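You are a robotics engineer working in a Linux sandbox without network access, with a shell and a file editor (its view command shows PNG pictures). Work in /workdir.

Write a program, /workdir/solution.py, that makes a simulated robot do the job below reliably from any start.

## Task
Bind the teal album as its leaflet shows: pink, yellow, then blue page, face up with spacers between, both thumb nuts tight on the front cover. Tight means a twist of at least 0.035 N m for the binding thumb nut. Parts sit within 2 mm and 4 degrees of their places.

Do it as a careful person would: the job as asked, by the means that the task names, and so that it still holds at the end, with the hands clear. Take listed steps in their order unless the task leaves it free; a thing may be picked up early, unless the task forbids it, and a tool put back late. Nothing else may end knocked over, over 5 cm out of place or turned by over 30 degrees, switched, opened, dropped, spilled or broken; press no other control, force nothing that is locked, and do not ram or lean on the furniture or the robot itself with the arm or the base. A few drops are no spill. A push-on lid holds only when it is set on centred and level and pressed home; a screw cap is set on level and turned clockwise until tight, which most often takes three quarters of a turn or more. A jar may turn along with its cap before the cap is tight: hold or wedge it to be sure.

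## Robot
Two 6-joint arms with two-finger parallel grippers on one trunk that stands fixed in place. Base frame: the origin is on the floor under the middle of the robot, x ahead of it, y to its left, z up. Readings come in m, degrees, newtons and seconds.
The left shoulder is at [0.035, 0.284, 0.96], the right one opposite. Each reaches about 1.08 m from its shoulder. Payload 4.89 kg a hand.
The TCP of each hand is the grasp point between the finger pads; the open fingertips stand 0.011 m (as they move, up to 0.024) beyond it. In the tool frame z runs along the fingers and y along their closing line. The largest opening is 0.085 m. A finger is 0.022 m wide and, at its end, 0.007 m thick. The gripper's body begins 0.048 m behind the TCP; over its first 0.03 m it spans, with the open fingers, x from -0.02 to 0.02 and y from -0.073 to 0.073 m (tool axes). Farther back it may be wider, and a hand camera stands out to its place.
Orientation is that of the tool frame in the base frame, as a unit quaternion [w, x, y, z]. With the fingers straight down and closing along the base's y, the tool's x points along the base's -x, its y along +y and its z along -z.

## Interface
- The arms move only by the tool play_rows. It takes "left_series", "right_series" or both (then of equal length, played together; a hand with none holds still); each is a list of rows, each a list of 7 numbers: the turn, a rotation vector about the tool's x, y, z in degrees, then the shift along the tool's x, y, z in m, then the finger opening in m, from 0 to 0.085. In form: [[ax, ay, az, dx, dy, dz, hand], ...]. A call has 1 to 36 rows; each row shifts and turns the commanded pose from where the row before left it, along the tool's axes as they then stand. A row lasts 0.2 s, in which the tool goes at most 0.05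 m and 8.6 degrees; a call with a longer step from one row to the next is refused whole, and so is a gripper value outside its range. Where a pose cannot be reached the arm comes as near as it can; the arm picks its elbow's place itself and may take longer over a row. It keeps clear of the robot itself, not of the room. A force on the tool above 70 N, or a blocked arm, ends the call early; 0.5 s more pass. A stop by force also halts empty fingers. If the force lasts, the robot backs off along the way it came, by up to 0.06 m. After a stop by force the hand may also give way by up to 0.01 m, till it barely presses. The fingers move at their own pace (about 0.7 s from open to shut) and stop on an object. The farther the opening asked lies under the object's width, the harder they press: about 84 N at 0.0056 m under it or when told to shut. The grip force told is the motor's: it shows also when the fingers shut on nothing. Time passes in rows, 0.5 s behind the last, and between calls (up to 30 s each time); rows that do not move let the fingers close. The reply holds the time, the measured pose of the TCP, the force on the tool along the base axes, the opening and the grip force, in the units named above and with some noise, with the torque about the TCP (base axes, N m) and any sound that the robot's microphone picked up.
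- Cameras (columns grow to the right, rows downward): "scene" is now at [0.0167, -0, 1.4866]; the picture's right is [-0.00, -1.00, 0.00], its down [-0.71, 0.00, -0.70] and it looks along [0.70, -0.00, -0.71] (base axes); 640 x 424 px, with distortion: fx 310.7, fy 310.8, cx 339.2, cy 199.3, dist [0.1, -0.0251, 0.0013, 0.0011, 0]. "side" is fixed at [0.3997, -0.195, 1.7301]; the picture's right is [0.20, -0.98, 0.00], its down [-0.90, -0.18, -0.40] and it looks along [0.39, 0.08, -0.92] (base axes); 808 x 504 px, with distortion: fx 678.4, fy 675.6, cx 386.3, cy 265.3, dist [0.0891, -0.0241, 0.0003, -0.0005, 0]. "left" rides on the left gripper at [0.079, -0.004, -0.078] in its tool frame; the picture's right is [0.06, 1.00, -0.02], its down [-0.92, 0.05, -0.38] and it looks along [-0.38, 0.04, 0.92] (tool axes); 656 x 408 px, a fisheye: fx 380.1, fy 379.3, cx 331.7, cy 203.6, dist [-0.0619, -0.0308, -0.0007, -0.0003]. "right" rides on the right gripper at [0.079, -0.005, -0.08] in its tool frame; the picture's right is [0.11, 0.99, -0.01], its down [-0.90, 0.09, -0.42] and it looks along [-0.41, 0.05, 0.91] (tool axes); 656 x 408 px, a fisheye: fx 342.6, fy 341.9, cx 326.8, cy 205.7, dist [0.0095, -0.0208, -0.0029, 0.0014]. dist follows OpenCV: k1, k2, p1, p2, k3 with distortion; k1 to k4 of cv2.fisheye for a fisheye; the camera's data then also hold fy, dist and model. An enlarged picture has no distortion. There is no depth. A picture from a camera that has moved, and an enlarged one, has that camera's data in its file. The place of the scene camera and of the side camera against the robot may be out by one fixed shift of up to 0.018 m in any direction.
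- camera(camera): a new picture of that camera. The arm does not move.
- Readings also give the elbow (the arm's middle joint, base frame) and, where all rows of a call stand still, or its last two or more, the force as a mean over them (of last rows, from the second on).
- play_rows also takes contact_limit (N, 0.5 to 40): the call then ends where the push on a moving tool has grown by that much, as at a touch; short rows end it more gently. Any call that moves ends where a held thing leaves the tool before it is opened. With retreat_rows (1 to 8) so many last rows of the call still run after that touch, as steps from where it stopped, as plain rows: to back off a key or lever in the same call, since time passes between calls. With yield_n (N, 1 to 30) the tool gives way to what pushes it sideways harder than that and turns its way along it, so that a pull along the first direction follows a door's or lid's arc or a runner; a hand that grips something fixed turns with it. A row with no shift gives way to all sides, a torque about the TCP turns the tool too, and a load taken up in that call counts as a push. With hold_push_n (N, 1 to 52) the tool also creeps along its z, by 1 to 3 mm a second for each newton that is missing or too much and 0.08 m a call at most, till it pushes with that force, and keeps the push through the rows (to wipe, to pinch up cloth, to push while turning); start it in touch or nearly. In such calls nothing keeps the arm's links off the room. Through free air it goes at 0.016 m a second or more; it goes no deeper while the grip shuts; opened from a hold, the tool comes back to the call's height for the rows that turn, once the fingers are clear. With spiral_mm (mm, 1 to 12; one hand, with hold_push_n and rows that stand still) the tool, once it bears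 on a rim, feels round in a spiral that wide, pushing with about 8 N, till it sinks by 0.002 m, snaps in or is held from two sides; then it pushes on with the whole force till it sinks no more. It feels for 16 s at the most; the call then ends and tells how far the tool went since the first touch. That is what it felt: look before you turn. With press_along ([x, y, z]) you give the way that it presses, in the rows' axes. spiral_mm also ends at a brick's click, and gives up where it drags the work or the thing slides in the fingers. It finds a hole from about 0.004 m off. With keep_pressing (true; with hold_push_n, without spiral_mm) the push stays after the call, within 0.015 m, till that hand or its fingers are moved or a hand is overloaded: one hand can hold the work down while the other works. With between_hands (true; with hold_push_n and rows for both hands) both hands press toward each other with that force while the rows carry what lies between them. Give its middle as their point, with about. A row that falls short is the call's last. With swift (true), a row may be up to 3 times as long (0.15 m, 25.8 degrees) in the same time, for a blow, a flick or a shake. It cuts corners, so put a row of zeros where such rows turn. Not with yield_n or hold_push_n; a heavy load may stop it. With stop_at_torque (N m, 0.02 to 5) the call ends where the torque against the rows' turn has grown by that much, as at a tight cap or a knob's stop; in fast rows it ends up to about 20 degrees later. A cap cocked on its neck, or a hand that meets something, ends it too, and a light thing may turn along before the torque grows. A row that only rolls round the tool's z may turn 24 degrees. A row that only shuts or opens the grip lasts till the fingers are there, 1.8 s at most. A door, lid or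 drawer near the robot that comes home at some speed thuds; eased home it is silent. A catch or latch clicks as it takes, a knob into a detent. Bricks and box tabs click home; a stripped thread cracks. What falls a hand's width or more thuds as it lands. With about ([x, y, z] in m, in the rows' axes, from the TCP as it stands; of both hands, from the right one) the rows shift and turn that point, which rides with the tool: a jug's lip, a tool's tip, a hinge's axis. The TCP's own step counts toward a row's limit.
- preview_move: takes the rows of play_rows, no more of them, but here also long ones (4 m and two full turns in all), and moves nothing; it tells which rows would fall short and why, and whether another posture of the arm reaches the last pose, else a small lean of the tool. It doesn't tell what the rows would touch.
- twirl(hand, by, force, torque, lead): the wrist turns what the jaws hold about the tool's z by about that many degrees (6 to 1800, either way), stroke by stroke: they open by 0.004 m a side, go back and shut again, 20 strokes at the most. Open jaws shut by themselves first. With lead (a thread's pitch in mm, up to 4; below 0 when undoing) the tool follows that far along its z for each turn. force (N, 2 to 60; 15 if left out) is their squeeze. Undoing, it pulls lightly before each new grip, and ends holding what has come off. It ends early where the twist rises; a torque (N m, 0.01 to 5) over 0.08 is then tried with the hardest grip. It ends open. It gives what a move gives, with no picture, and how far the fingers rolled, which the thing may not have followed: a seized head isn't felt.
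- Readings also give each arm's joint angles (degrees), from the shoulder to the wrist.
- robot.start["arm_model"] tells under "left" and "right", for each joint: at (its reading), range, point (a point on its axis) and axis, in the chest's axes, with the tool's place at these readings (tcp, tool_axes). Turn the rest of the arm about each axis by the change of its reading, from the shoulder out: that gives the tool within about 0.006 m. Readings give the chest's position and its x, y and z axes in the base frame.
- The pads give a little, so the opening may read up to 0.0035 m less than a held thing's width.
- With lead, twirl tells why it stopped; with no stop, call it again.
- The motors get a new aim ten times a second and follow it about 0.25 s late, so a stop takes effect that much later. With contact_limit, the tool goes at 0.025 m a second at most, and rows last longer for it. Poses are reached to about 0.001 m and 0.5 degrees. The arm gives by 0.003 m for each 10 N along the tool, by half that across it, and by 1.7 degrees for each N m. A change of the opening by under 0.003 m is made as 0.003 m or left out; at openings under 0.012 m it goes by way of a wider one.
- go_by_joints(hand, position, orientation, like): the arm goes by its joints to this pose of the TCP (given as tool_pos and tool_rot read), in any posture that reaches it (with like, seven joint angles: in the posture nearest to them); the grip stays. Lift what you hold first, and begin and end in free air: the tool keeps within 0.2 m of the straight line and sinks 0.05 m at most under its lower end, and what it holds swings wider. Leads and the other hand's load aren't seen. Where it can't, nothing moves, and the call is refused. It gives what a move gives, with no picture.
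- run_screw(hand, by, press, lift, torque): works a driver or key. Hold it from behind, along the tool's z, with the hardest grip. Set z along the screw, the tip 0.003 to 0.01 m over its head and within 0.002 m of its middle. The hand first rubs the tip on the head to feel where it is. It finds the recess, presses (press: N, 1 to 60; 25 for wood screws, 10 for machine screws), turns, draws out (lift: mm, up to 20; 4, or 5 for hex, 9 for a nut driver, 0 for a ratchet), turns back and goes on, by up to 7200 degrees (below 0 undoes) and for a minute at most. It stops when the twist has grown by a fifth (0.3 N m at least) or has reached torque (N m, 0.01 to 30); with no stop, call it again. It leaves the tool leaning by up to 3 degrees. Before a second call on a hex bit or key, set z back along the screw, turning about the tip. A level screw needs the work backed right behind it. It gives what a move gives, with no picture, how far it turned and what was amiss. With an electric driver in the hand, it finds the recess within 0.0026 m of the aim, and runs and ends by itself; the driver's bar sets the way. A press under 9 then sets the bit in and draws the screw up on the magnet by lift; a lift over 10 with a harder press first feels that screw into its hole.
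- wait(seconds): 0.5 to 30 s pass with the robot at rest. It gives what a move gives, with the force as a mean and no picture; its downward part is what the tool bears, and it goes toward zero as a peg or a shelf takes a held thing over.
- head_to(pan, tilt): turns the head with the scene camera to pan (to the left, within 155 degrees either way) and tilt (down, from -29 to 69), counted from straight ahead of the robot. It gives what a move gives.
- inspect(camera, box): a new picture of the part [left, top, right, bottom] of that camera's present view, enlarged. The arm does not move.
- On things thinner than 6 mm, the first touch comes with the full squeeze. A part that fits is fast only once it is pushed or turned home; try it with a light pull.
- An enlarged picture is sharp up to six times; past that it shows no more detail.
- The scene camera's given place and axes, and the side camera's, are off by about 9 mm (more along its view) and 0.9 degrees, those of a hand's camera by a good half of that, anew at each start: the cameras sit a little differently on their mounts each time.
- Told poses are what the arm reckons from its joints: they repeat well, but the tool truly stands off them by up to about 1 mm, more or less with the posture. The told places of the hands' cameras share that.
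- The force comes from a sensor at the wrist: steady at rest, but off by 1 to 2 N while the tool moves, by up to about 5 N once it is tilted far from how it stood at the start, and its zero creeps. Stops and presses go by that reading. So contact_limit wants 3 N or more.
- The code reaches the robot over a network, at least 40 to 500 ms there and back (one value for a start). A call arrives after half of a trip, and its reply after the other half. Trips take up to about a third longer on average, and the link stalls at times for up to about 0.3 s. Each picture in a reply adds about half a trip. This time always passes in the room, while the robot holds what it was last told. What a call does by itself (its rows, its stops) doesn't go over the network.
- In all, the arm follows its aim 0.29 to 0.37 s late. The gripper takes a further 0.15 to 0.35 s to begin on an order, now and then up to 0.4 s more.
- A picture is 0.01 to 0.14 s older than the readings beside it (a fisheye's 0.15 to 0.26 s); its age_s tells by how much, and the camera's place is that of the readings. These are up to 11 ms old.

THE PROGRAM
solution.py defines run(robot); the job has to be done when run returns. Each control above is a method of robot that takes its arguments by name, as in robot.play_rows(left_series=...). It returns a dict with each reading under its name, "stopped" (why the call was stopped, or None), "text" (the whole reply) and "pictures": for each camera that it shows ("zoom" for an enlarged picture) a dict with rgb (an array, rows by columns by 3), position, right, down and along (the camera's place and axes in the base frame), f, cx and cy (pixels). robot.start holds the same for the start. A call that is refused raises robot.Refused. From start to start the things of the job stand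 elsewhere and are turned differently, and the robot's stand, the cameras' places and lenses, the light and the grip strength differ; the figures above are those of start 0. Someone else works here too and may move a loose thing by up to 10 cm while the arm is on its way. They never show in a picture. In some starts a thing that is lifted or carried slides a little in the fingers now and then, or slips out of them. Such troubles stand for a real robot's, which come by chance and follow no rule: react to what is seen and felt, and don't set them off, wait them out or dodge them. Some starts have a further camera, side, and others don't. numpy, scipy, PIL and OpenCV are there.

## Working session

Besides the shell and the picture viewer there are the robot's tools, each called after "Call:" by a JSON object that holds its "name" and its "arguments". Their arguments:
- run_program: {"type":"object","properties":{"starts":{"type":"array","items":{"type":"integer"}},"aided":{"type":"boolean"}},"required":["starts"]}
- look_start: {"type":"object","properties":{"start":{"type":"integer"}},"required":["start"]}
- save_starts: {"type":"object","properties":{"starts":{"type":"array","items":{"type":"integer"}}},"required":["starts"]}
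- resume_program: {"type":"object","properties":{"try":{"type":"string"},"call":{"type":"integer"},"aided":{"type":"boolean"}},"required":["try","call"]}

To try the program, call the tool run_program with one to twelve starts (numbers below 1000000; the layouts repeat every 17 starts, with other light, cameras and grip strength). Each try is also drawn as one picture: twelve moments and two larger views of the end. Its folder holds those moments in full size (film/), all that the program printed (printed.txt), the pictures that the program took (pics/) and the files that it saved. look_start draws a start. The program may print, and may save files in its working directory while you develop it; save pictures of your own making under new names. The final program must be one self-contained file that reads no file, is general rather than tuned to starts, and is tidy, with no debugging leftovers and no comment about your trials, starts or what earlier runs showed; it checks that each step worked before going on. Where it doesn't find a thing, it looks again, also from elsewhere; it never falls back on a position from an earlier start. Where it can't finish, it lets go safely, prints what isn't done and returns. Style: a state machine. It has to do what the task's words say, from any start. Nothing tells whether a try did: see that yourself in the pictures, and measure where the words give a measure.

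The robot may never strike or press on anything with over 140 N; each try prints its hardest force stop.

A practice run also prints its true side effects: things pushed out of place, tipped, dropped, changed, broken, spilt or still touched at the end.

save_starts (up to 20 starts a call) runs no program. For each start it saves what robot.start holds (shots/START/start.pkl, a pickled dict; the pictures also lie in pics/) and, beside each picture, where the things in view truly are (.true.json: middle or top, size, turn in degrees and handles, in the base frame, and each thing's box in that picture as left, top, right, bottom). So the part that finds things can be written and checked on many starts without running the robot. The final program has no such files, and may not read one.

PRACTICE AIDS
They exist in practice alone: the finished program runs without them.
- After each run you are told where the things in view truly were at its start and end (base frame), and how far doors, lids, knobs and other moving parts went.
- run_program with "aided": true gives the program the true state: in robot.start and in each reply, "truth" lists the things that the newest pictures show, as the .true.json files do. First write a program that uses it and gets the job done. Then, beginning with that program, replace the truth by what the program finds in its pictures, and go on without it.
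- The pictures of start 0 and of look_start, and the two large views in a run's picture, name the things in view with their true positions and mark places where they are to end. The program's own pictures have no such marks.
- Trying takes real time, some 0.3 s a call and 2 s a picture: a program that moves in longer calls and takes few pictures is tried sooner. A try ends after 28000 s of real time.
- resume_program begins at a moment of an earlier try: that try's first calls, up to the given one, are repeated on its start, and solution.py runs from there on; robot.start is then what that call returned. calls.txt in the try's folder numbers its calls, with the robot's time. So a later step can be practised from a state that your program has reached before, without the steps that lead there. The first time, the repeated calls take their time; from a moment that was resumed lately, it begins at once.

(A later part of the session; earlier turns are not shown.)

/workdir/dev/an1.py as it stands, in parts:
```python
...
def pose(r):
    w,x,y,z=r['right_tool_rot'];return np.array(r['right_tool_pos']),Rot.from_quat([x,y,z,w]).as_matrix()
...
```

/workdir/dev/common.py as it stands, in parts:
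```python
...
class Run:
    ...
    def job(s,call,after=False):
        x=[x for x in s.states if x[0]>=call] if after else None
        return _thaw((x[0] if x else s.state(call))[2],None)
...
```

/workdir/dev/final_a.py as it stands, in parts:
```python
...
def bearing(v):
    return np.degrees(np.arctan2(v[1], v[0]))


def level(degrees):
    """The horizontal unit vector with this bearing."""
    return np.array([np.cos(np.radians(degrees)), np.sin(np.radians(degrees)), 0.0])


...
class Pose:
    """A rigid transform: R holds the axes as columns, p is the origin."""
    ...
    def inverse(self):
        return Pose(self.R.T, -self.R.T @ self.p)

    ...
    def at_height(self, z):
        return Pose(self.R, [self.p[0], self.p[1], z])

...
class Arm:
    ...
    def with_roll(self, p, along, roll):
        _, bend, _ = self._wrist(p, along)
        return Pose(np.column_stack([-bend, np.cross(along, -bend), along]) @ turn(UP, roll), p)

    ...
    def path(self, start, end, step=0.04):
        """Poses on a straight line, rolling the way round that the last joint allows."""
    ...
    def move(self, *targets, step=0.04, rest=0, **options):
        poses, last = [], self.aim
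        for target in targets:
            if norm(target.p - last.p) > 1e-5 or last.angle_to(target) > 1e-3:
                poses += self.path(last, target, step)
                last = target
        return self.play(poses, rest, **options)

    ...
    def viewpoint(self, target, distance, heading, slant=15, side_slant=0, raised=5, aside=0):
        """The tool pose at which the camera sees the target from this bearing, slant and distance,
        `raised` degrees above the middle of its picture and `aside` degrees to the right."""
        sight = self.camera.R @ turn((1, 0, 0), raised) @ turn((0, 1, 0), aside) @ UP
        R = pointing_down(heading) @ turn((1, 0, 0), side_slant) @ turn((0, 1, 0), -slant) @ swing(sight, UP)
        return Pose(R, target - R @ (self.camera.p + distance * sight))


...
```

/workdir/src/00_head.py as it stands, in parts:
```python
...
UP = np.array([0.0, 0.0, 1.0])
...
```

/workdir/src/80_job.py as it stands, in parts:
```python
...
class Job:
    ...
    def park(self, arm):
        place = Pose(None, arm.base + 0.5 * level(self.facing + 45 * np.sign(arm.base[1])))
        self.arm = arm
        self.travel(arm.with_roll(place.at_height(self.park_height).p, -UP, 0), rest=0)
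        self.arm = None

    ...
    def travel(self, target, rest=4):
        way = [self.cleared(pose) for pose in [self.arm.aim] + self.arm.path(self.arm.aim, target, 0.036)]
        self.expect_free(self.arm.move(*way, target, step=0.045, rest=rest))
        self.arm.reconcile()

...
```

```bash
cd /workdir; sed -n 520,700p src/80_job.py; cat src/00_head.py; sed -n 1,140p src/60_bench.py; cat dev/build.sh; cat dev/tail.py
```

```text
        arm.opening = self.held_width + RELEASE
        self.travel(pose.shifted(UP * APPROACH))
        self.expect_free(arm.settle(pose.shifted(UP * 0.018), -0.006 * UP) or arm.feel(-UP, 0.018, 0.0012))
        self.press_share, self.strokes = 1, 0
        return State.SCREW

    def bear_down(self, share):
        """Close on the nut and press on it with a share of the grip's force, so that the album does not
        turn along. Returns the shift of the aim."""
        arm = self.arm
        self.hold = None
        if arm.opening:
            self.close_on(2 * self.shape.high[0])
        push = arm.pressing(self.press_share * min(12, share * arm.squeeze))
        self.expect_free(arm.move(arm.aim.shifted(push), rest=2))
        return push

    @property
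    def pads_have_held(self):
        """Whether the fingers are still up on the nut, rather than down on the cover."""
        return self.arm.pose.p[2] > turning_height(self.shape, self.seat) - 0.0028

    def ease_off(self, push, axis=(0, 0, 0)):
        """Stop pressing and open round the nut, whose axis passes through this point of the tool."""
        arm = self.arm
        if not self.pads_have_held:
            self.press_share *= 0.7
        if arm.aim.p[2] < arm.pose.p[2] - 0.001:
            self.expect_free(arm.move(arm.aim.shifted(push * (arm.pose.p - arm.aim.p)[2] / push[2])))
        over_nut = Pose(arm.aim.R, arm.pose(axis)).at_height(turning_height(self.shape, self.seat))
        self.let_go()
        self.expect_free(arm.move(over_nut))

    def wind_back(self):
        self.expect_free(self.arm.spin(self.bench.roll_range(self.arm, self.arm.aim)[0], 23))
        self.arm.reconcile()

    def screw(self):
        """Run the nut down by one stroke, more slowly as it nears the cover."""
        arm, axis = self.arm, (self.hold or Pose()).p
        self.strokes += 1
        if self.strokes > self.MAX_STROKES:
            raise Setback("it does not come tight")
        end = self.bench.roll_range(arm, arm.aim)[1]
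        push = self.bear_down(0.28)
        resisted = arm.spin(end, 8.4 if self.strokes < 7 else 3, arm.aim(axis), stop_at_torque=SEATING_TWIST)
        seated = resisted or not self.pads_have_held
        self.ease_off(push, axis)
        self.wind_back()
        return State.TIGHTEN if seated else State.SCREW

    def tighten(self):
        """Turn the nut on to its stop in small steps. It is tight once the wrist steadily reads a twist
        well over the one asked for."""
        arm, twists = self.arm, [0] * 8
        zero = np.mean([arm.twist_after(0) for _ in range(5)])
        push = self.bear_down(0.2)
        for steps in range(1, 25):
            twists.append(arm.twist_after(1 if twists[-1] < STOP_TWIST else 0) - zero)
            if self.pads_have_held and (np.mean(twists[-3:]) > 2 * TIGHT or np.mean(twists[-8:]) > 1.4 * TIGHT):
                self.tight = True
            if not self.pads_have_held or (self.tight and (max(twists) >= STOP_TWIST or steps >= 18)):
                break
        self.ease_off(push)
        if not self.tight:
            self.wind_back()
            return State.SCREW
        print(f"Thumb nut {self.bench.fitted.count(NUT) + 1} took a twist of {max(twists):.2f} N m.")
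        self.rise_over_posts()
        return State.VERIFY

    def locate_album(self, view):
        """Follow small moves of the album by its posts or, once it is on, by the front cover."""
        bench = self.bench
        if FRONT in bench.fitted:
            top = bench.stack()[-1]
            seen = follow_sheet(view, top)
            found = seen and seen.shifted(bench.album.p - top.pose.p)
        else:
            found = find_posts(view, bench.kit, bench.album, 0.012)
        bench.album = found or bench.album
        return bool(found)

    def verify(self):
        """See that the part sits in its place on the stack."""
        bench, shape = self.bench, self.shape
        located = False
        for aside in (0, 45, -45):
            view = self.look_at(bench.stack([shape.kind])[-1].pose((0.04, 0, 0)), 0.22, 0.09, [self.arm], aside,
                                slant=14 if shape.knob and not self.setbacks else 34)
            if not (view and self.locate_album(view)):
                continue
            located, self.seat = True, bench.seat(shape.kind)
            if shape.kind == NUT:
                gap = nut_gap(view, shape, self.seat)
                done = gap is not None
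                if done and not (self.tight and gap < 0.003):
                    self.setbacks, self.tight = self.setbacks + 1, False
                    return State.REGRIP
            else:
                done = lies_at(view, Part(shape, self.seat))
            if done:
                bench.fitted.append(shape.kind)
                self.part = self.seat = None
                self.setbacks, self.failed_grasps, self.refuted = 0, [], []
                self.tight = self.lost = False
                return State.CHOOSE
        if not located:
            return State.RELOCATE
        self.part, self.seat, self.lost = Part(shape, self.seat), None, True
        raise Setback("it is not seen on its seat")

    # -- trouble and ending

    def relocate(self):
        """Find the album again from farther off, looking past whatever is held."""
        arm, bench = self.arm, self.bench
        self.setbacks, self.surveyed = self.setbacks + 1, False
        for aside in (0, 40, -40):
            view = self.look_at(bench.stack()[0].middle, 0.4, 0.19, [arm], aside, raised=33)
            for guess in album_guesses(view, bench.stack(), 0.19) if view else ():
                album = find_posts(arm.look(guess(bench.kit.tips), 0.02), bench.kit, guess, 0.012)
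                if album or FRONT in bench.fitted:
                    bench.album = (album or guess).at_height(bench.album.p[2])
                    return State.ALIGN if self.hold else State.VERIFY
        raise Setback("the album is nowhere to be seen")

    def recover(self):
        """Get clear, and go on from what the hand holds."""
        arm = self.arm
        if self.bench is None:
            return State.ORIENT
        if arm is None:
            return State.CHOOSE
        arm.play([], rest=3)
        if self.hold and arm.width < 0.5 * self.held_width:
            self.part, self.hold, self.lost = Part(self.shape, arm.pose @ self.hold), None, True
        if self.hold and self.seat and self.wanted == NUT and norm((arm.pose @ self.hold).p - self.seat.p) < 0.011:
            return State.TUG
        if not self.hold and not arm.opening:
            self.let_go()
        self.rise_over_posts()
        return State.ALIGN if self.hold else State.VERIFY if self.seat else State.CHOOSE

    def finish(self):
        self.use(None)
        print("The album is bound and both thumb nuts are tight.")
        return State.END

    def give_up(self):
        """Lay down whatever is held and take the hand away."""
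        print("Not done:", ", ".join(self.remaining) or "taking the hands clear")
        state = self.bench and self.recover()
        if state is State.TUG:
            self.let_go()
            self.rise_over_posts()
        elif state is State.ALIGN:
            self.set_down()
        self.use(None)
        return State.END


def run(robot):
    Job(robot).run()
"""Bind the post album: spacers, pages and front cover go on the two posts, then both thumb nuts are tightened.

The scene camera finds the mat. Each hand camera is calibrated on the dots of the back cover and
then measures the parts. `Job` is the state machine; its regular course is

    ORIENT -> CALIBRATE -> SURVEY, and then for each part
    CHOOSE -> EXAMINE -> GRASP -> ALIGN -> THREAD -> VERIFY                       (spacers and sheets)
    CHOOSE -> EXAMINE -> GRASP -> ALIGN -> MOUNT -> SCREW -> TIGHTEN -> VERIFY    (thumb nuts)

Its other states deal with parts that have moved, slipped or fallen. Units are metres, degrees,
newtons and newton metres; places are in the base frame unless another frame is named.
"""
import colorsys
import copy
import itertools
from collections import namedtuple
from enum import Enum, auto

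import cv2
import numpy as np
from scipy import ndimage
from scipy.optimize import least_squares
from scipy.spatial import ConvexHull, QhullError, cKDTree
from scipy.spatial.transform import Rotation

UP = np.array([0.0, 0.0, 1.0])
MAX_OPENING = 0.085
MAX_ROWS = 36

BACK, FRONT, SPACER, NUT = "back cover", "front cover", "spacer", "thumb nut"
PINK, YELLOW, BLUE = "pink page", "yellow page", "blue page"
STEPS = (SPACER, PINK, SPACER, YELLOW, SPACER, BLUE, SPACER, FRONT, NUT, NUT)
HUES = {YELLOW: (40, 80), FRONT: (155, 204), BLUE: (204, 250), PINK: (280, 358)}
MAT_TINT = np.array([0.96, 0.97, 1.07])

COVER_AREA = 0.012      # roughly; gives a first idea of the cover's distance
MAT_THICKNESS = 0.006
LEAFLET_LEAN = 24       # from the vertical
APPROACH = 0.028        # length of the straight way onto a part and off it
HOVER = 0.004           # gap between a held part and the tips of the posts
PASSING_HEIGHT = 0.064  # over the back cover, for everything that travels
GIVE = 0.00045          # how far the arm yields for each newton
RELEASE = 0.009         # how much wider the jaws open to let go
LEAST_DEPTH = 0.003     # how far the fingertips have to reach down a part to hold it
NO_WAY = 100            # the cost from which a plan counts as impossible
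TIGHT = 0.035           # the twist that the task asks for
SEATING_TWIST = 0.048   # ends the running down of a nut
STOP_TWIST = 0.088      # ends its tightening


# ---------------------------------------------------------------- the work place

class Bench:
    """What is known of the work place. The mat's frame lies on its top, with y away from the robot;
    the album's frame is that of the back cover."""

    def __init__(self, kit, mat, mat_size, album):
        self.kit, self.mat, self.mat_size, self.album = kit, mat, mat_size, album
        self.parts = []
        self.fitted = []

    def stack(self, extra=()):
        """The parts on the posts, from the back cover up, and on them any `extra` kinds."""
        parts = [Part(self.kit[BACK], self.album)]
        for kind in [*self.fitted, *extra]:
            if kind != NUT:
                parts.append(Part(self.kit[kind], parts[-1].pose.shifted(UP * self.kit[kind].thickness)))
        return parts

    def seat(self, kind):
        """Where the next part of this kind belongs."""
        if kind != NUT:
            return self.stack([kind])[-1].pose
        return self.nut_seat(self.fitted.count(NUT))

    def nut_seat(self, index):
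        return self.stack()[-1].pose @ Pose(None, self.kit[FRONT].holes[1 - index] + UP * self.kit[NUT].thickness)

    @property
    def tip_height(self):
        return self.album.p[2] + self.kit.post_height

    def is_fitted(self, part):
        """Whether something that was seen is one of the parts on the posts."""
        holes = self.album.inverse()(part.pose(part.shape.holes))[:, None, :2]
        return (part.kind in self.fitted and norm(holes - self.kit.tips[:, :2]).min(1).max() < 0.01
                and (part.kind == NUT or part.pose.p[2] < self.stack()[-1].pose.p[2] + 0.004))

    def is_loose(self, part):
        """Whether something that was seen is a loose part, rather than a fitted one or a leaflet's picture."""
        place = part.middle[None]
        return (not self.is_fitted(part) and self.leaflet_room(place, 0) > -0.01 and self.off_mat(part.middle) < 0.2
                and (part.kind != NUT or 0 < -self.overlap(place, part, 0) < 0.02))

    def behind_post(self, view, part):
        """Whether the end of a post stands in the line of sight to something that was seen."""
        return norm(np.cross(self.album(self.kit.tips) - view.pose.p, unit(part.middle - view.pose.p))).min() < 0.016

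    def forget(self, part):
        self.parts = [other for other in self.parts if not other.is_same(part)]

    def _blocks(self, ignored):
        """Everything that stands up from the table, as (frame of its top, low corner, high corner)."""
        yield self.mat, -self.mat_size / 2, self.mat_size / 2
        for tip in self.album(self.kit.tips):
            yield Pose(None, tip), np.full(2, -0.003), np.full(2, 0.003)
        for part in self.parts + self.stack()[-2:]:
            if part.score > 0.7 and not part.is_same(ignored):
                yield part.pose, part.shape.low, part.shape.high
                if part.shape.handle.any():
                    knob = np.array([26 if part.kind == FRONT else 16, 15]) * self.kit.mm
                    yield part.pose @ Pose(None, part.shape.handle), -knob, knob

    def heights(self, points, ignored=None, margin=0.001):
        """The height of the highest thing within `margin` of each point, seen from above."""
        heights = np.full(len(points), self.mat.p[2] - MAT_THICKNESS)
        for frame, low, high in self._blocks(ignored):
            local = frame.inverse()(points)[:, :2]
            nearest = np.clip(local, low, high)
            top = frame.p[2] + nearest @ frame.R[2, :2]
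            heights = np.where(norm(local - nearest) <= margin, np.maximum(heights, top), heights)
        return heights

    def overlap(self, points, ignored=None, margin=0.001):
        """How deep the deepest of these points lies in something."""
        return (self.heights(points, ignored, margin) - points[:, 2]).max()

    def ground_under(self, part):
        """The height of what a part lies on, or None if that is not one level surface."""
        heights = self.heights(part.pose(part.shape.outline.points), part)
        return heights[0] if np.ptp(heights) < 0.0005 else None

    def is_in_the_way(self, part):
        """Whether a good share of a part lies on the album or on another part."""
        rim = part.pose(part.shape.outline.points)
        heights = self.heights(rim, part, 0)
        return np.mean((self.mat.p[2] + 0.001 < heights) & (heights < rim[:, 2])) > 0.1

    def settled(self, part, view):
        """The part, taken to lie level if it nearly does. A spacer is too narrow to show its roll
        well, so it is tried flat on the ground if nothing is known to prop it up."""
        ground = self.ground_under(part)
        if part.kind == SPACER and ground is not None and part.pose.tilt > 2.5:
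            a, b = view.on_level(view.project(part.pose(part.shape.holes)), ground + part.shape.thickness)
            flat = Part(part.shape, Pose(turn(UP, bearing(b - a) - 90), (a + b) / 2))
            flat = refit([view], flat, (0.01, 2, 0.002, 0.001), (0.001, 0.0006))
            if flat.score > 0.7:
                return flat.levelled()
        return part.levelled() if part.pose.tilt < 2.5 else part

    def shoved(self, part, move):
        """The part after a level move, lying flat if that tips it over or takes it off what propped it up."""
        part = Part(self.kit[part.kind], move @ part.pose)
        ground = self.ground_under(part)
        if ground is None:
            return part
        return Part(part.shape, part.pose.levelled().at_height(ground + part.shape.thickness))

    def on_mat(self, point):
        """The point, brought to the mat's height."""
        return np.append(point[:2], self.mat.p[2])

    def off_mat(self, point):
        """How far a point lies outside the mat, seen from above."""
        return norm(np.maximum(np.abs(self.mat.inverse()(point)[:2]) - self.mat_size / 2, 0))

    @property
    def leaflet_normal(self):
        return self.mat.R @ turn((1, 0, 0), 90 - LEAFLET_LEAN) @ UP

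    def leaflet_room(self, centres, radii):
        """The gap between spheres and the space behind the mat in which the leaflet leans."""
        foot = self.mat((0, self.mat_size[1] / 2 + 0.005, -MAT_THICKNESS))
        beside = np.abs((centres - foot) @ self.mat.R[:, 0]) - 0.45 * self.mat_size[0]
        return (np.maximum((centres - foot) @ self.leaflet_normal, beside) - radii).min()

    def table_room(self, centres, radii):
        return (centres[:, 2] - radii - self.heights(centres, margin=0.7 * radii)).min()

    def fouls_post(self, pose, opening):
        """Whether the end of a post would meet the fingers or their links."""
        tips = np.column_stack([(pose.inverse() @ self.album)(self.kit.tips), np.ones(2)])
        return any((tips @ ConvexHull(hull).equations.T).max(1).min() < 0.001 for hull in finger_hulls(opening))

    def admits(self, arm, pose):
        """Whether the arm reaches this pose with room for its hand."""
        return arm.reaches(pose) and min(self.leaflet_room(*arm.body(pose)), self.table_room(*arm.body(pose))) > 0.003

#!/bin/bash
# build.sh [final] | build.sh resume RUN CALL [experiment.py]
cd /workdir; cat src/*.py > solution.py
[ "$1" = final ] || cat dev/tail.py >> solution.py
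if [ "$1" = resume ]; then python3 - "$2" "$3" >> solution.py <<'P'
import sys,pickle,base64,zlib
s=[s for s in pickle.load(open(f'/workdir/runs/{sys.argv[1]}/log.pkl','rb'))['states'] if s[0]==int(sys.argv[2])][-1]
print('_RESUME =',repr((s[1],base64.b64encode(zlib.compress(s[2])).decode())))
P
[ -n "$4" ] && cat "$4" >> solution.py; fi
python3 -m py_compile solution.py && wc solution.py; rm -rf __pycache__


# ---- dev wrapper
import pickle, traceback, time as _time, base64, io, zlib
class _Rec:
    def __init__(s, robot):
        s._r = robot; s.start = robot.start; s.Refused = robot.Refused; s.log = []; s.notes = []
    def __getattr__(s, name):
        if name.startswith('_'): raise AttributeError(name)
        def call(**kw):
            try: r = getattr(s._r, name)(**kw)
            except s.Refused as e:
                s.log.append((name, kw, str(e))); s.notes.append(f'   #{len(s.log)} REFUSED {e}'); raise
            q = dict(r); q['pictures'] = {k: {a: b for a, b in p.items() if a != 'rgb'} for k, p in (r.get('pictures') or {}).items()}
            s.log.append((name, kw, q))
            if r.get('stopped') or name == 'twirl': s.notes.append(f'   #{len(s.log)} {r["stopped"]}'[:110])
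            for l in r['text'].split('\n'):
                if 'sound' in l or 'heard' in l: s.notes.append(f'   #{len(s.log)} {l}')
            return r
        return call
def _freeze(o):
    class P(pickle.Pickler):
        def persistent_id(s, x):
            if isinstance(x, _Rec): return 'robot'
            if isinstance(x, np.ndarray) and x.size > 100000: return 'big'
            if isinstance(x, type) and x.__name__ in ('Job','Arm','Pose','Bench','Kit','Shape','Part','Edges','View'): return x.__name__
    b = io.BytesIO(); P(b, 2).dump(o); return b.getvalue()
def _thaw(b, robot):
    class U(pickle.Unpickler):
        def persistent_load(s, k): return robot if k == 'robot' else None if k == 'big' else globals()[k]
    return U(io.BytesIO(b)).load()
_RESUME = None
_EXPERIMENT = None
def run(robot):
    R = _Rec(robot); states = []
    import builtins
    def _print(*a):
        R.notes.append('   > ' + ' '.join(map(str, a)))
        if str(a[0])[:1].isupper(): builtins.print(*a)
    globals()['print'] = _print
    try:
        if _RESUME:
            job = _thaw(zlib.decompress(base64.b64decode(_RESUME[1])), R); state = State[_RESUME[0]]
            states.append((0, state.name, _freeze(job)))
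            if _EXPERIMENT: state = _EXPERIMENT(job) or State.END
        else:
            job = Job(R); state = State.ORIENT
        while state is not State.END:
            states.append((len(R.log), state.name, _freeze(job)))
            a = job.arm
            R.notes.append('#%d t%.0f cpu%.0f %s %s %s' % (len(R.log), max(x.reply['clock'] for x in job.arms), _time.process_time(), state.name, job.wanted, a.side + ' w%.1f F%s' % (a.width * 1e3, a.force) if a else '')
                + (' hold %s tilt %.1f' % ((job.hold.p * 1e3).round(1), 180 - job.hold.tilt) if job.hold else '') + (' album %s %.1f' % ((job.bench.album.p * 1e3).round(1), job.bench.album.yaw) if state.name in ('THREAD', 'MOUNT', 'SURVEY', 'FINISH') else ''))
            state = job.step(state)
    except Exception:
        print(traceback.format_exc()[-900:])
    finally:
        open('notes.txt', 'w').write('\n'.join(R.notes) + '\n')
        st = dict(robot.start); st['pictures'] = {k: {a: (b if a != 'rgb' else np.shape(b)) for a, b in p.items()} for k, p in (st.get('pictures') or {}).items()}
        pickle.dump(dict(start=st, log=R.log, states=states), open('log.pkl', 'wb'))
```

```bash
cd /workdir; sed -n 140,340p src/60_bench.py; cat dev/common.py | head -120; cat dev/x4.py
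```

```text
    def roll_range(self, arm, pose):
        """How far the hand can roll either way from this pose."""
        ends = []
        for way in (-1, 1):
            rolls = np.linspace(arm.roll(pose), way * 150, 20)
            free = [self.admits(arm, arm.with_roll(pose.p, pose.R[:, 2], roll)) for roll in rolls[1:]]
            ends.append(rolls[(free + [False]).index(False)])
        return ends

    def free_places(self, shape):
        """Poses on the mat at which this part would lie with room round it, nearest to the robot first."""
        rim = shape.outline.points[::3]
        footprint = np.vstack([rim, (rim + shape.middle) / 2]) - shape.middle
        spots = [self.mat((x, y, shape.thickness))
                 for x in np.arange(-0.28, 0.29, 0.02) for y in np.arange(-0.1, 0.07, 0.02)]
        for spot in sorted(spots, key=lambda p: norm(p - self.album.p) + 0.5 * norm(p[:2])):
            for yaw in (0, 180, 90, -90):
                centred = Pose(self.mat.R @ turn(UP, yaw), spot)
                levels = [self.heights(centred(footprint), margin=margin) for margin in (0, 0.012)]
                if np.abs(np.array(levels) - self.mat.p[2]).max() < 0.0005:
                    yield centred @ Pose(None, -shape.middle)


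def measure_bench(views, cover, overview, mat_outline, cover_outline):
    """The bench, from calibrated views of the back cover and the scene camera's outlines; None without posts."""
    cover, size, _ = next(filter(None, (cover_dots(view, cover) for view in views)))
    cover, size = fit_rectangle(views, cover, size, (0.003, 0.0015, 0.001))
    kit = Kit(size.sum() * 132 / 232)
    ways = [frame @ Pose(None, -kit[BACK].middle) for frame in (cover, cover @ HALF_TURN)]
    album = next((way for view in views for way in ways if find_posts(view, kit, way, 0.004)), None)
    if album is None:
        return None
    height = cover.p[2] - kit[BACK].thickness
    offset = cover.p - enclosing_rectangle(overview.on_level(cover_outline, cover.p[2]))[0].p
    mat, mat_size = enclosing_rectangle(overview.on_level(mat_outline, height) + offset)
    return Bench(kit, mat if mat.R[:, 1] @ mat.p > 0 else mat @ HALF_TURN, mat_size, album)


# ---------------------------------------------------------------- planning grasps

# hold is the part's pose in the tool frame; depth is how far the fingertips go down the handle.
Grasp = namedtuple("Grasp", "arm hold width opening depth name")


def hover_pose(bench, shape, seat, hold):
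    """The tool pose that holds a part just over the tips of the posts."""
    return seat.at_height(bench.tip_height + shape.thickness + HOVER) @ hold.inverse()


def turning_height(shape, seat):
    """The height of the TCP at which the fingers turn a nut and stay clear of the cover."""
    return seat.p[2] - shape.thickness + 0.004 + fingertip_reach(0)


def sighting_pose(bench, shape, hover, side=-1):
    """A tool pose near `hover` from which the camera sees the posts beside the held part."""
    forward, across = level(hover.yaw), bench.album.R[:, 0]
    shifts = {SPACER: 0.047 * side * across - 0.022 * forward, NUT: -0.025 * forward}
    return hover.shifted(shifts.get(shape.kind, 0.025 * across) + 0.006 * UP)


def plan_seat(bench, arm, shape, hold):
    """The part's seat, turned so that this arm can fit it as it is held; None if it needs a new grip."""
    sights = hold.inverse()(arm.camera.p) - shape.holes
    if max(angle_between(sight, UP) for sight in sights) > 58:
        return None
    if shape.kind == NUT:
        fit, yaws = angle_between(hold.R[:, 2], -UP) < 4 and abs(hold.p[0]) < 0.0015, range(0, 360, 30)
    elif shape.kind == SPACER:
        fit, yaws = abs(hold.inverse()(UP * fingertip_reach(0))[1]) < 0.018 and abs(hold.R[1, 0]) > 0.99, (0, 180)
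    else:
        fit, yaws = hold.R[0, 0] < -0.7, (0,)
    options = []
    for yaw in yaws if fit else ():
        seat = bench.seat(shape.kind) @ Pose(turn(UP, yaw))
        hover = hover_pose(bench, shape, seat, hold)
        poses = (seat @ hold.inverse(), hover, sighting_pose(bench, shape, hover))
        if all(bench.admits(arm, pose) for pose in poses) and abs(arm.roll(hover)) < arm.roll_limit - 6:
            options.append((abs(arm.roll(hover)), seat))
    return min(options, key=lambda option: option[0])[1] if options else None


def grasp_choices(shape):
    """Ways to hold a part, as (cost, bearing of the camera, width, pitch, shift, gap at each jaw)."""
    pitches = [sign * p for p in (5, 10, 15, 20, 27, 35, 45, 55) for sign in (1, -1)] + [0]
    shifts = (0, 0.012, -0.012, 0.024, -0.024, 0.036, -0.036) if shape.kind == SPACER else (0,)
    for (closing, width), side, pitch, shift, gap in itertools.product(
            shape.grips, (90, 270), pitches, shifts, (0.004, 0.002)):
        heading = closing + side
        cost = abs(pitch) / 10 + abs(shift) / 0.012 + (gap < 0.003)
        if shape.knob:
            cost += angle_between(level(heading), level(180)) / 20
        yield cost, heading, width, pitch, shift, gap


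def gripping_pose(shape, heading, width, pitch, shift, depth):
    """The tool in the part's frame, with the lowest edge of the fingertips this far down the handle."""
    dip = np.sin(np.radians(pitch))
    anchor = np.array([-np.clip(0.02 * dip, -0.006, 0.006), 0, fingertip_reach(width)])
    R = pointing_down(heading) @ turn((0, 1, 0), pitch)
    return Pose(R, shape.handle + (0, shift, (0.011 - abs(anchor[0])) * abs(dip) - depth) - R @ anchor)


def plan_grasp(bench, arms, part, failed=()):
    """The cheapest grasp of a part, as (cost, Grasp). The names of grasps that `failed` cost extra."""
    shape, normal = part.shape, part.pose.R[:, 2]
    depth = shape.handle_height - {SPACER: 0.0013, NUT: 0.0025}.get(shape.kind, 0.0008)
    best = (NO_WAY, None)
    for base_cost, heading, width, pitch, shift, gap in sorted(grasp_choices(shape)):
        if base_cost > best[0] or part.toppled:
            break
        pose = part.pose @ gripping_pose(shape, heading, width, pitch, shift, depth)
        for arm in arms:
            if not (arm.reaches(pose) and arm.reaches(pose.shifted(normal * APPROACH))):
                continue
            tips = pose(np.vstack([fingertips(w, fingertip_reach(w)) for w in width + gap * np.arange(3)]))
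            shallow = max(0, bench.overlap(tips, part) - 0.0003) / normal[2]
            raised = pose.shifted(normal * shallow)
            if depth - shallow < LEAST_DEPTH + 0.001 or bench.table_room(*arm.body(raised)) < 0.003:
                continue
            grasp = Grasp(arm, raised.inverse() @ part.pose, width, width + 2 * gap, depth - shallow,
                          (arm.side, heading, shift))
            cost = (base_cost + (shallow / 0.0015) ** 2 + abs(arm.roll(raised)) / 150 + 3 * failed.count(grasp.name)
                    + 2 * norm(pose.p - arm.base) + 400 * max(0, 0.005 - bench.leaflet_room(*arm.body(raised))))
            if cost < best[0] and plan_seat(bench, arm, shape, grasp.hold) is None:
                cost += 5
            if cost < best[0] and not bench.fouls_post(raised, grasp.opening):
                best = (cost, grasp)
    return best


def nudge_choices(part):
    """Ways to shove a spacer, as (cost, point on its top edge, direction of the push, its moves on the way)."""
    shares = np.linspace(0, 1, 9)
    for side in (1, -1):
        push = level(bearing(-side * part.pose.R[:, 0]))
        for length in (0.015,) if part.toppled else (0.007, 0.012, 0.017, 0.035, 0.055, 0.075):
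            moves = [Pose(None, push * length * share) for share in shares]
            yield length / 0.025, part.pose((side * part.shape.high[0], 0, 0)), push, moves
        for end, angle in itertools.product((1, -1), (20, 40, 60, 80)):
            point, pivot = part.pose([(side * part.shape.high[0], end * 0.039, 0), (0, -end * 0.035, 0)])
            turns = [turn(np.cross(point - pivot, push) * UP, angle * share) for share in shares]
            yield 4 + angle / 40, point, push, [Pose(R, pivot - R @ pivot) for R in turns]


def nudge_strokes(bench, arms, point, push, moves):
    """Ways of the shut fingers that make these moves, the deepest first, as (depth, arm, tool poses).
    The fingers lean over the spacer, so that their lowest edge wedges into the gap beside it."""
    tips = fingertips(0, fingertip_reach(0))
    for depth, aside, lean, sense in itertools.product(
            (0.0055, 0.004, 0.0025, 0.001, 0), (0, 30, -30, 60, -60, 90, -90), (25, 10, 0, 35, 45, 55), (1, -1)):
        R = pointing_down(bearing(-sense * push) + aside) @ turn((0, 1, 0), sense * lean)
        along, across, _ = np.abs(level(aside))
        edge = point - push * (0.001 + 0.008 * across + depth * np.tan(np.radians(lean)) * along) - depth * UP
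        poses = [Pose(R, move(edge) - R @ (-sense * 0.011, 0, fingertip_reach(0))) for move in moves]
        first, *later = (bench.overlap(pose(tips), margin=0) for pose in poses)
        for arm in arms if first < 0.0003 and max(later) < max(first + 0.0001, -0.0022) else ():
            if all(bench.admits(arm, pose) for pose in [poses[0].shifted(UP * APPROACH), *poses[::4]]):
                yield depth, arm, poses


def plan_nudge(bench, arms, part):
    """The cheapest shove after which a spacer can be grasped, as (arm, tool poses, the spacer then), or None."""
    bench = copy.copy(bench)
    bench.forget(part)
    rim = part.shape.outline.points - UP * part.shape.thickness
    underside = part.pose(np.vstack([rim * (share, 1, 1) for share in (0.8, 0.3)]))
    best = (NO_WAY, None)
    for cost, point, push, moves in sorted(nudge_choices(part), key=lambda choice: choice[0]):
        moved = bench.shoved(part, moves[-1])
        swept = np.vstack([move(underside) for move in moves])
        climb = bench.overlap(swept, margin=0) - bench.overlap(underside, margin=0)
        straying = bench.off_mat(moved.middle) - max(0.022, bench.off_mat(part.middle))
        cost += (climb / 0.0015) ** 2 + 500 * max(0, straying)
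        for outcome in (moved, bench.shoved(part, moves[-3])):
            if cost < best[0]:
                cost += plan_grasp(bench, arms, outcome)[0] / 2
        if cost < best[0]:
            depth, arm, poses = next(nudge_strokes(bench, arms, point, push, moves), (-np.inf, None, None))
            cost += (0.0055 - depth) / 0.0015
            if cost < best[0]:
                best = (cost, (arm, poses, moved))
    return best[1]


def plan_stand_up(bench, arms, nut):
    """How to tip a toppled nut onto its face, as (arm, tool pose that takes it, tool pose that lets it go), or None."""
    centre = nut.pose(-UP * nut.shape.thickness / 2)
    jaws = fingertips(2 * nut.shape.high[0] + RELEASE, fingertip_reach(0))
    for arm, sense, way in itertools.product(arms, (1, -1), (1, -1)):
        anchor = np.array([-sense * 0.005, 0, fingertip_reach(0) - 0.003])
        axes = [pointing_down(bearing(way * nut.pose.R[:, 2])) @ turn((0, 1, 0), sense * pitch) for pitch in (-12, 52)]
        take, leave = (Pose(R, centre - R @ anchor) for R in axes)
        if all(bench.admits(arm, pose) and bench.overlap(pose(jaws), nut) < 0.002 for pose in (take, leave)):
            return arm, take, leave
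    return None
import glob,pickle,sys,types,time
import numpy as np
np.set_printoptions(suppress=True,linewidth=200,precision=4)
for f in sorted(glob.glob('/workdir/src/*.py')): exec(compile(open(f).read(),f,'exec'))
DATA=sorted(glob.glob('/workdir/runs/00[67]_*/data.pkl'),key=lambda f:int(f.split('start')[1].split('/')[0]))
class FakeRobot:
    def __init__(s,start): s.start=start
def load(f,cal=True):
    d=pickle.load(open(f,'rb')); d['n']=int(f.split('start')[1].split('/')[0])
    d['arms']={s:Arm(FakeRobot(d['start']),s) for s in('left','right')}
    for s,a in d['arms'].items():
        a.camera_told=Pose(*d['mount'][s])
    if cal:
        d['cal']=pickle.load(open(f.replace('data.pkl','cal.pkl'),'rb'))
        for s,c in d['cal'].items(): d['arms'][s].camera_error=Pose(*c['err'])
    d['th']=lambda n:[t for t in d['truth'] if n in t['name']]
    b=d['th']('back cover')[0]; d['F']=Pose(turn(UP,b['yaw']),[*b['centre'][:2],b['foot_top_z'][0]])
    def views(tag,side=None):
        o=[]
        for s in d['shots']:
            if s['tag'].startswith(tag) and side in(None,s['cam']):
                a=d['arms'].get(s['cam'])
                if a: a.width=s['width']
                v=View(s['pic'],a); v.shot=s; o.append(v)
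        return o
    d['views']=views
    if cal:
        for s in d['cal']:
            v=views('cal',s)[1];fr,size,_=cover_dots(v,d['F'].at_height(d['cal'][s]['z']))
            d['arms'][s].colour_cast=colour_cast(v,fr,size)
        d['kit']=Kit(0.128*{3:.9998,5:.9949,7:.9829,9:.9504,11:.9942,12:.9462,13:1.0009,15:.9984,19:.949}[d['n']])
        d['zm']=d['cal']['right']['z']-0.003
    return d
def bgr(x): return np.ascontiguousarray(np.clip(x,0,255).astype(np.uint8)[...,::-1])
def sheet_of(ims,cols,out='/workdir/dev/m.png',size=None):
    if size: ims=[cv2.resize(i,None,fx=size/max(i.shape[:2]),fy=size/max(i.shape[:2]),interpolation=cv2.INTER_AREA) for i in ims]
    h=max(i.shape[0] for i in ims);w=max(i.shape[1] for i in ims);rows=(len(ims)+cols-1)//cols
    M=np.zeros((rows*h,cols*w,3),np.uint8)
    for k,i in enumerate(ims):
        r,c=divmod(k,cols);M[r*h:r*h+i.shape[0],c*w:c*w+i.shape[1]]=i if i.ndim==3 else i[...,None]
    cv2.imwrite(out,M)
def label(im,t):
    cv2.putText(im,t,(3,14),0,0.5,(0,0,0),3);cv2.putText(im,t,(3,14),0,0.5,(255,255,255),1);return im
def dots(im,px,c=(0,0,255),r=1):
    for p in np.reshape(px,(-1,2)):
        if np.all(np.abs(p)<5000): cv2.circle(im,tuple(np.round(p*16).astype(int)),int(r*16),c,-1,cv2.LINE_AA,4)
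    return im
exec(open('/workdir/dev/tail.py').read())
_thaw0=_thaw
def _thaw(b,robot):
    j=_thaw0(b,robot)
    if j.bench:
        k=Kit(j.bench.kit.mm*132); j.bench.kit.spacer_on_edge=k.spacer_on_edge
        for n,sh in j.bench.kit.shapes.items(): sh.__dict__.update(k[n].__dict__)
    return j
class Run:
    def __init__(s,name):
        s.dir=glob.glob(f'/workdir/runs/{name}')[0];d=pickle.load(open(s.dir+'/log.pkl','rb'));s.log=d['log'];s.states=d['states'];s.start=d['start']
        s.name=s.dir.split('/')[-1]
        fs=sorted((f for f in glob.glob(s.dir+'/pics/*.png') if not f.split('/')[-1].startswith('000')),key=lambda f:int(f.split('/')[-1].split('_')[0]))
        s.files={}
        for cam in ('zoom','scene'):
            calls=[k+1 for k,l in enumerate(s.log) if isinstance(l[2],dict) and cam in l[2]['pictures']]
            s.files.update(zip(calls[::-1],[f for f in fs if cam in f][::-1]))
    def state(s,call): return [x for x in s.states if x[0]<call][-1]
    def job(s,call,after=False):
        x=[x for x in s.states if x[0]>=call] if after else None
        return _thaw((x[0] if x else s.state(call))[2],None)
    def view(s,call):
        n,kw,r=s.log[call-1];j=s.job(call);a={x.side:x for x in j.arms}.get(kw.get('camera'))
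        if a: a._read([l[2] for l in s.log[:call] if 'left_tool_rot' in l[2]][-1])
        p=dict(r['pictures'].get('zoom') or r['pictures']['scene']);p['rgb']=cv2.imread(s.files[call])[...,::-1]
        v=View(p,a);v.job=j;v.arm=a;v.call=call;v.state=s.state(call)[1];return v
    def views(s,state=None): return [s.view(c) for c in sorted(s.files) if state in (None,s.state(c)[1])]
    def show(s,a,b):
        for k in range(a,b+1):
            n,kw,r=s.log[k-1]
            if isinstance(r,str): print(k,n,r);continue
            side=kw.get('hand') or ('left' if 'left_series' in kw else 'right' if 'right_series' in kw else None)
            if side: print(k,n,len(kw.get(side+'_series',[])),{a:b for a,b in kw.items() if 'series' not in a and a!='hand'},'t',r['clock'],r[side+'_tool_pos'],'F',r[side+'_ft_force'],'T',r[side+'_wrist_torque'],'w',r[side+'_gripper_width'],r[side+'_grip_force'],(r['stopped'] or '')[:60])
def annotate(v,*things):
    im=bgr(v.rgb);cs,_=cv2.findContours(1-v.clear,cv2.RETR_LIST,cv2.CHAIN_APPROX_NONE);cv2.drawContours(im,cs,-1,(0,160,255),1)
    for t in things: dots(im,v.project(t.pose(t.shape.edges.points) if isinstance(t,Part) else t))
    return label(im,f'#{v.call} {v.state}')
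thaw=lambda b:_thaw(b,None)
def _x(job):
    job.tight=False; job.arm.squeeze=0; job.press_share=1; job.strokes=0
    st=State.ALIGN
    while st is not State.VERIFY: st=job.step(st)
    arm=job.arm
    job.tight=False
    print('v',job.verify(), job.bench.album.yaw); job.regrip(); job.screw(); print('t',job.tighten())
    job.tight=False
    print('v',job.verify(), job.bench.album.yaw); job.regrip()
    for f in (12,25):
        arm.set_opening(0); push=arm.pressing(f); arm.move(arm.aim.shifted(push),rest=2)
        print('over',f,[float(arm.twist_after(3)) for _ in range(12)])
        job.ease_off(push)
    job.rise_over_posts(); job.tight=True; print('v',job.verify(), job.bench.album.yaw)
_EXPERIMENT=_x
```

```bash
cd /workdir/dev; grep -n "^#3[56]" ../runs/032_start76/notes.txt | head; python3 - <<'E'
from common import *
r=Run('032_start76')
for k in (362,363):
    print(r.log[k-1][2]['text'][:1500])
    print('-----')
j=r.job(362)
print(j.facing, j.park_height, j.bench.mat.p, j.bench.mat.yaw, j.bench.album.p, j.part.middle)
for a in j.arms: print(a.side,a.base,a.side_offset,a.wrist_length,a.hand_length,a.upper_arm,a.forearm,a.pose.p)
print(r.start['arm_model']['right'])
E
grep -l preview_move *.py
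```

```text
71:#359 t842 cpu26 VERIFY thumb nut left w23.1 F[ 0.2  0.1 -0.4]
72:#361 t849 cpu26 CHOOSE thumb nut left w85.2 F[ 0.69 -0.25 -0.33]
73:#361 t849 cpu26 EXAMINE thumb nut left w85.2 F[ 0.69 -0.25 -0.33]
75:#362 t851 cpu27 RECOVER thumb nut left w85.2 F[ 0.3 -0.2  0.1]
76:#363 t853 cpu27 CHOOSE thumb nut left w85.2 F[ 0.25 -0.2   0.02]
77:#363 t853 cpu27 EXAMINE thumb nut left w85.2 F[ 0.25 -0.2   0.02]
79:#364 t854 cpu27 RECOVER thumb nut left w85.2 F[0.2 0.  0. ]
80:#365 t856 cpu27 CHOOSE thumb nut left w85.2 F[ 0.26 -0.22  0.01]
81:#365 t856 cpu28 EXAMINE thumb nut left w85.2 F[ 0.26 -0.22  0.01]
83:#366 t858 cpu28 RECOVER thumb nut left w85.2 F[ 0.3 -0.2  0. ]
clock: 851.4
left_tool_pos: [0.3473, -0.4036, 0.8729]
left_tool_rot: [0.014, 0.578, 0.815, -0.038]
left_ft_force: [0.3, -0.2, 0.1]
left_wrist_torque: [0.04, 0.03, -0.01]
left_gripper_width: 0.0852
left_grip_force: 0.0
left_joint angles: [61.0, 58.2, 0.0, 43.0, 104.5, 86.7, -9.6]
left_elbow: [0.2289, 0.1011, 1.1839]
left hand out of reach, approached as far as the arm can: row 4 (row 4: the arm would meet the other arm; short by 0.012 m and 1.0 degrees)
right_tool_pos: [0.1942, -0.9008, 1.1805]
right_tool_rot: [0.001, 0.705, 0.709, 0.001]
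right_ft_force: [-0.6, -0.1, 0.3]
right_wrist_torque: [0.02, -0.09, -0.02]
right_gripper_width: 0.0852
right_grip_force: 0.0
right_joint angles: [-90.0, -1.3, 0.0, 85.7, 84.5, 89.8, -0.4]
right_elbow: [0.067, -0.411, 1.3851]
left joints allow a turn about the tool's z of: [160.0, -40.0]
chest position: [-0.0001, -0.0001, 0.9601]
chest axes: [[1.0, -0.0001, 0.0], [0.0001, 1.0, 0.0], [0.0, 0.0, 1.0]]
head pan, tilt: [-29.3, 55.4]
-----
clock: 852.8
left_tool_pos: [0.3477, -0.4035, 0.873]
left_tool_rot: [0.014, 0.578, 0.815, -0.039]
left_ft_force: [0.5, 0.1, 0.0]
left_mean force: [0.25, -0.2, 0.02]
left_wrist_torque: [-0.01, 0.04, -0.01]
left_gripper_width: 0.0852
left_grip_force: 0.1
left_joint angles: [61.0, 58.1, 0.0, 43.1, 104.6, 86.7, -9.6]
left_elbow: [0.2289, 0.1011, 1.1839]
right_tool_pos: [0.1943, -0.9008, 1.1805]
right_tool_rot: [0.001, 0.705, 0.709, 0.001]
right_ft_force: [-0.6, 0.3, 0.1]
right_mean force: [-0.49, 0.15, 0.11]
right_wrist_torque: [-0.03, -0.09, -0.02]
right_gripper_width: 0.0852
right_grip_force: 0.0
right_joint angles: [-90.0, -1.3, 0.0, 85.7, 84.5, 89.8, -0.4]
right_elbow: [0.067, -0.411, 1.3851]
left joints allow a turn about the tool's z of: [160.0, -40.0]
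chest position: [-0.0001, -0.0001, 0.9601]
chest axes: [[1.0, 0.0, 0.0], [0.0, 1.0, 0.0], [0.0, 0.0, 1.0]]
head pan, tilt: [-29.3, 55.4]
-----
-29.3 1.1805 [ 0.4409 -0.3761  0.7427] -89.30389183769454 [ 0.4647 -0.3246  0.7461] [ 0.3478 -0.4099  0.7538]
right [ 0.0599 -0.4201  0.9601] 0.13398310219222395 0.10000270216574314 0.24203084 0.4249619112681811 0.39197513796754574 [ 0.194  -0.901   1.1804]
left [0.0599 0.4199 0.9601] -0.1339810619522925 0.09995950621729338 0.24212218 0.424978920370938 0.39201619856551106 [ 0.4454 -0.3438  0.9066]
{'at': [-38.27, -10.53, 0.0, 118.99, 108.48, 90.06, -38.27], 'range': [[-170.0, 170.0], [-95.0, 112.0], [0.0, 0.0], [2.0, 164.0], [-66.0, 273.0], [-170.0, 170.0], [-175.0, 175.0]], 'point': [[0.06, -0.42, 0.0], [0.1455, -0.3117, 0.0], [0.1455, -0.3117, 0.0], [0.0034, -0.3664, 0.4178], [0.2953, -0.5967, 0.2937], [0.374, -0.497, 0.2937], [0.4524, -0.559, 0.1937]], 'axis': [[0.0, 0.0, 1.0], [0.6193, 0.7851, 0.0], [0.0, 0.0, 0.0], [0.6193, 0.7851, 0.0], [-0.6193, -0.7851, 0.0], [-0.7851, 0.6193, -0.0003], [-0.0004, -0.001, -1.0]], 'slides': [False, False, False, False, False, False, False], 'tcp': [0.4524, -0.5592, 0.0517], 'tool_axes': [[-1.0, 0.0, 0.0004], [0.0, 1.0, -0.001], [-0.0004, -0.001, -1.0]]}
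```

```bash
cd /workdir/dev; cat > x5.py <<'E'
def _pv(arm, target):
    rows, last = [], arm.aim
    for pose in arm.path(arm.aim, target, 0.045)[-36:]:
        step = last.inverse() @ pose
        rows.append([*Rotation.from_matrix(step.R).as_rotvec(degrees=True).tolist(), *step.p.tolist(), 0.085]); last = pose
    r = arm.robot.preview_move(**{arm.side + '_series': rows})
    return r, len(rows)
def _x(job):
    right, left = job.arms
    z = job.bench.mat.p[2] + 0.026
    first = True
    def short(r, n):
        t = r['text']
        import re
        m = re.findall(r'\(row[^)]*\)', t)
        return (m[-1][:90] if m else 'ok' if len(t) > 110 and 'short' not in t else t[:110]) + f' /{n}'
    job.arm = left
    job.travel(left.with_roll(np.array([0.55, -0.3, 0.9]), -UP, 0))
    for b in (-74, -100, -125):
        right.move(right.with_roll(Pose(None, right.base + 0.5 * level(b)).at_height(job.park_height).p, -UP, 0))
        print('Park', b, right.reply['right_joint angles'])
        for x, y in ((0.35, -0.41), (0.3, -0.41), (0.25, -0.41), (0.35, -0.47), (0.3, -0.33), (0.25, -0.33)):
            r, n = _pv(left, left.with_roll(np.array([x, y, z]), -UP, 0))
            if first: print('Text', r['text'], list(r)); first = False
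            r2, n2 = _pv(left, left.viewpoint(np.array([x, y, z - 0.015]), 0.21, bearing(left.base - (x, y, 0)), 14, 0, 7))
            print('L', x, y, short(r, n), '|', short(r2, n2))
    job.park(left)
    job.arm = right
    job.travel(right.with_roll(np.array([0.5, -0.42, 0.9]), -UP, 0))
    for x in (0.37, 0.35, 0.33, 0.31, 0.29, 0.27, 0.25, 0.23):
        for dz in (0, 0.1):
            print('R', x, dz, [short(*_pv(right, right.with_roll(np.array([x, -0.41, z + dz]), -UP, roll))) for roll in (0, 90, -90)])
_EXPERIMENT = _x
E
./build.sh resume 032_start76 361 dev/x5.py
```

```text
  2325  13630 157498 solution.py
```

Call:
{"name": "resume_program", "arguments": {"try": "032_start76", "call": 361}}

```text
start 76: the program ran to its end; ended at 886 s after 91 calls; force stops 0; side effects: none; picture: runs/033_start76/film.png
truly, at the start (base frame, m): spacer strip middle [0.339, -0.011, 0.741], turned 108.0 degrees; pink album page middle [0.505, -0.551, 0.748], turned -86.0 degrees; spacer strip middle [0.517, -0.016, 0.741], turned -106.0 degrees; yellow album page middle [0.378, -0.199, 0.748], turned -89.0 degrees; spacer strip middle [0.356, -0.726, 0.741], turned 80.0 degrees; blue album page middle [0.501, -0.198, 0.748], turned -92.0 degrees; spacer strip middle [0.544, -0.723, 0.744], turned 159.0 degrees; album front cover middle [0.357, -0.576, 0.748], turned -107.0 degrees; binding thumb nut middle [0.331, -0.327, 0.748], turned -177.0 degrees; binding thumb nut middle [0.348, -0.409, 0.748], turned -13.0 degrees; album back cover middle [0.465, -0.377, 0.768], turned -89.0 degrees; album parts board middle [0.442, -0.376, 0.74], turned -89.0 degrees; album leaflet middle [0.721, -0.267, 0.87], turned -94.0 degrees; red type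 wheel middle [0.56, -0.875, 0.742], turned 172.0 degrees; green type wheel middle [0.691, -0.819, 0.745], turned 85.0 degrees
truly, at the end (base frame, m): spacer strip middle [0.465, -0.325, 0.75], turned 91.0 degrees; pink album page middle [0.465, -0.375, 0.758], turned -89.0 degrees; spacer strip middle [0.464, -0.325, 0.769], turned -89.0 degrees; yellow album page middle [0.465, -0.375, 0.767], turned -89.0 degrees; spacer strip middle [0.464, -0.325, 0.759], turned 91.0 degrees; blue album page middle [0.465, -0.375, 0.777], turned -89.0 degrees; spacer strip middle [0.465, -0.325, 0.778], turned -89.0 degrees; album front cover middle [0.465, -0.377, 0.787], turned -89.0 degrees; binding thumb nut middle [0.491, -0.324, 0.791], turned -36.0 degrees; binding thumb nut middle [0.348, -0.41, 0.748], turned -13.0 degrees; album back cover middle [0.465, -0.377, 0.768], turned -89.0 degrees; album parts board middle [0.442, -0.376, 0.74], turned -89.0 degrees; album leaflet middle [0.721, -0.267, 0.87], turned -94.0 degrees
ach /11']
R 0.31 0 ["(row 6: the arm would meet the robot's body; short by 0.024 m and 2.0 degrees; no clear po /6", "(row 13: the arm would meet the robot's body; short by 0.008 m and 4.0 degrees; no clear p /14", "(row 10: the arm would meet the robot's body; short by 0.023 m and 7.0 degrees; no clear p /10"]
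R 0.31 0.1 ['every row is in reach /5', 'every row is in reach /14', 'every row is in reach /10']
R 0.29 0 ["(row 6: the arm would meet the robot's body; short by 0.041 m and 5.0 degrees; no clear po /6", "(row 13: the arm would meet the robot's body; short by 0.011 m and 5.0 degrees; another po /15", "(row 9: the arm would meet the robot's body; short by 0.02 m and 5.0 degrees; another post /10"]
R 0.29 0.1 ['every row is in reach /5', 'every row is in reach /15', 'every row is in reach /10']
R 0.27 0 ["(row 5: the arm would meet the robot's body; short by 0.019 m and 2.0 degrees; no clear po /6", "(row 13: the arm would meet the robot's body; short by 0.013 m and 6.0 degrees; another po /16", "(row 8: the arm would meet the robot's body; short by 0.01 m and 2.0 degrees; another post /10"]
R 0.27 0.1 ["(row 6: the arm would meet the robot's body; short by 0.018 m and 3.0 degrees; no clear po /6", 'every row is in reach /16', 'every row is in reach /10']
R 0.25 0 ["(row 6: the arm would meet the robot's body; short by 0.04 m and 5.0 degrees; no clear pos /7", "(row 14: the arm would meet the robot's body; short by 0.016 m and 7.0 degrees; another po /18", "(row 8: the arm would meet the robot's body; short by 0.023 m and 5.0 degrees; another pos /10"]
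R 0.25 0.1 ["(row 7: the arm would meet the robot's body; short by 0.036 m and 8.0 degrees; no clear po /7", "(row 17: the arm would meet the robot's body; short by 0.006 m and 3.0 degrees; no clear p /18", "(row 10: the arm would meet the robot's body; short by 0.02 m and 3.0 degrees; no clear po /10"]
R 0.23 0 ["(row 7: the arm would meet the robot's body; short by 0.008 m and 1.0 degrees; no clear po /10", "(row 16: the arm would meet the robot's body; short by 0.014 m and 6.0 degrees; no clear p /22", "(row 7: the arm would meet the robot's body; short by 0.008 m and 1.0 degrees; no clear po /10"]
R 0.23 0.1 ["(row 9: the arm would meet the robot's body; short by 0.027 m and 6.0 degrees; no clear po /10", "(row 19: the arm would meet the robot's body; short by 0.003 m and 2.0 degrees; no clear p /22", "(row 9: the arm would meet the robot's body; short by 0.013 m and 2.0 degrees; no clear po /10"]
```

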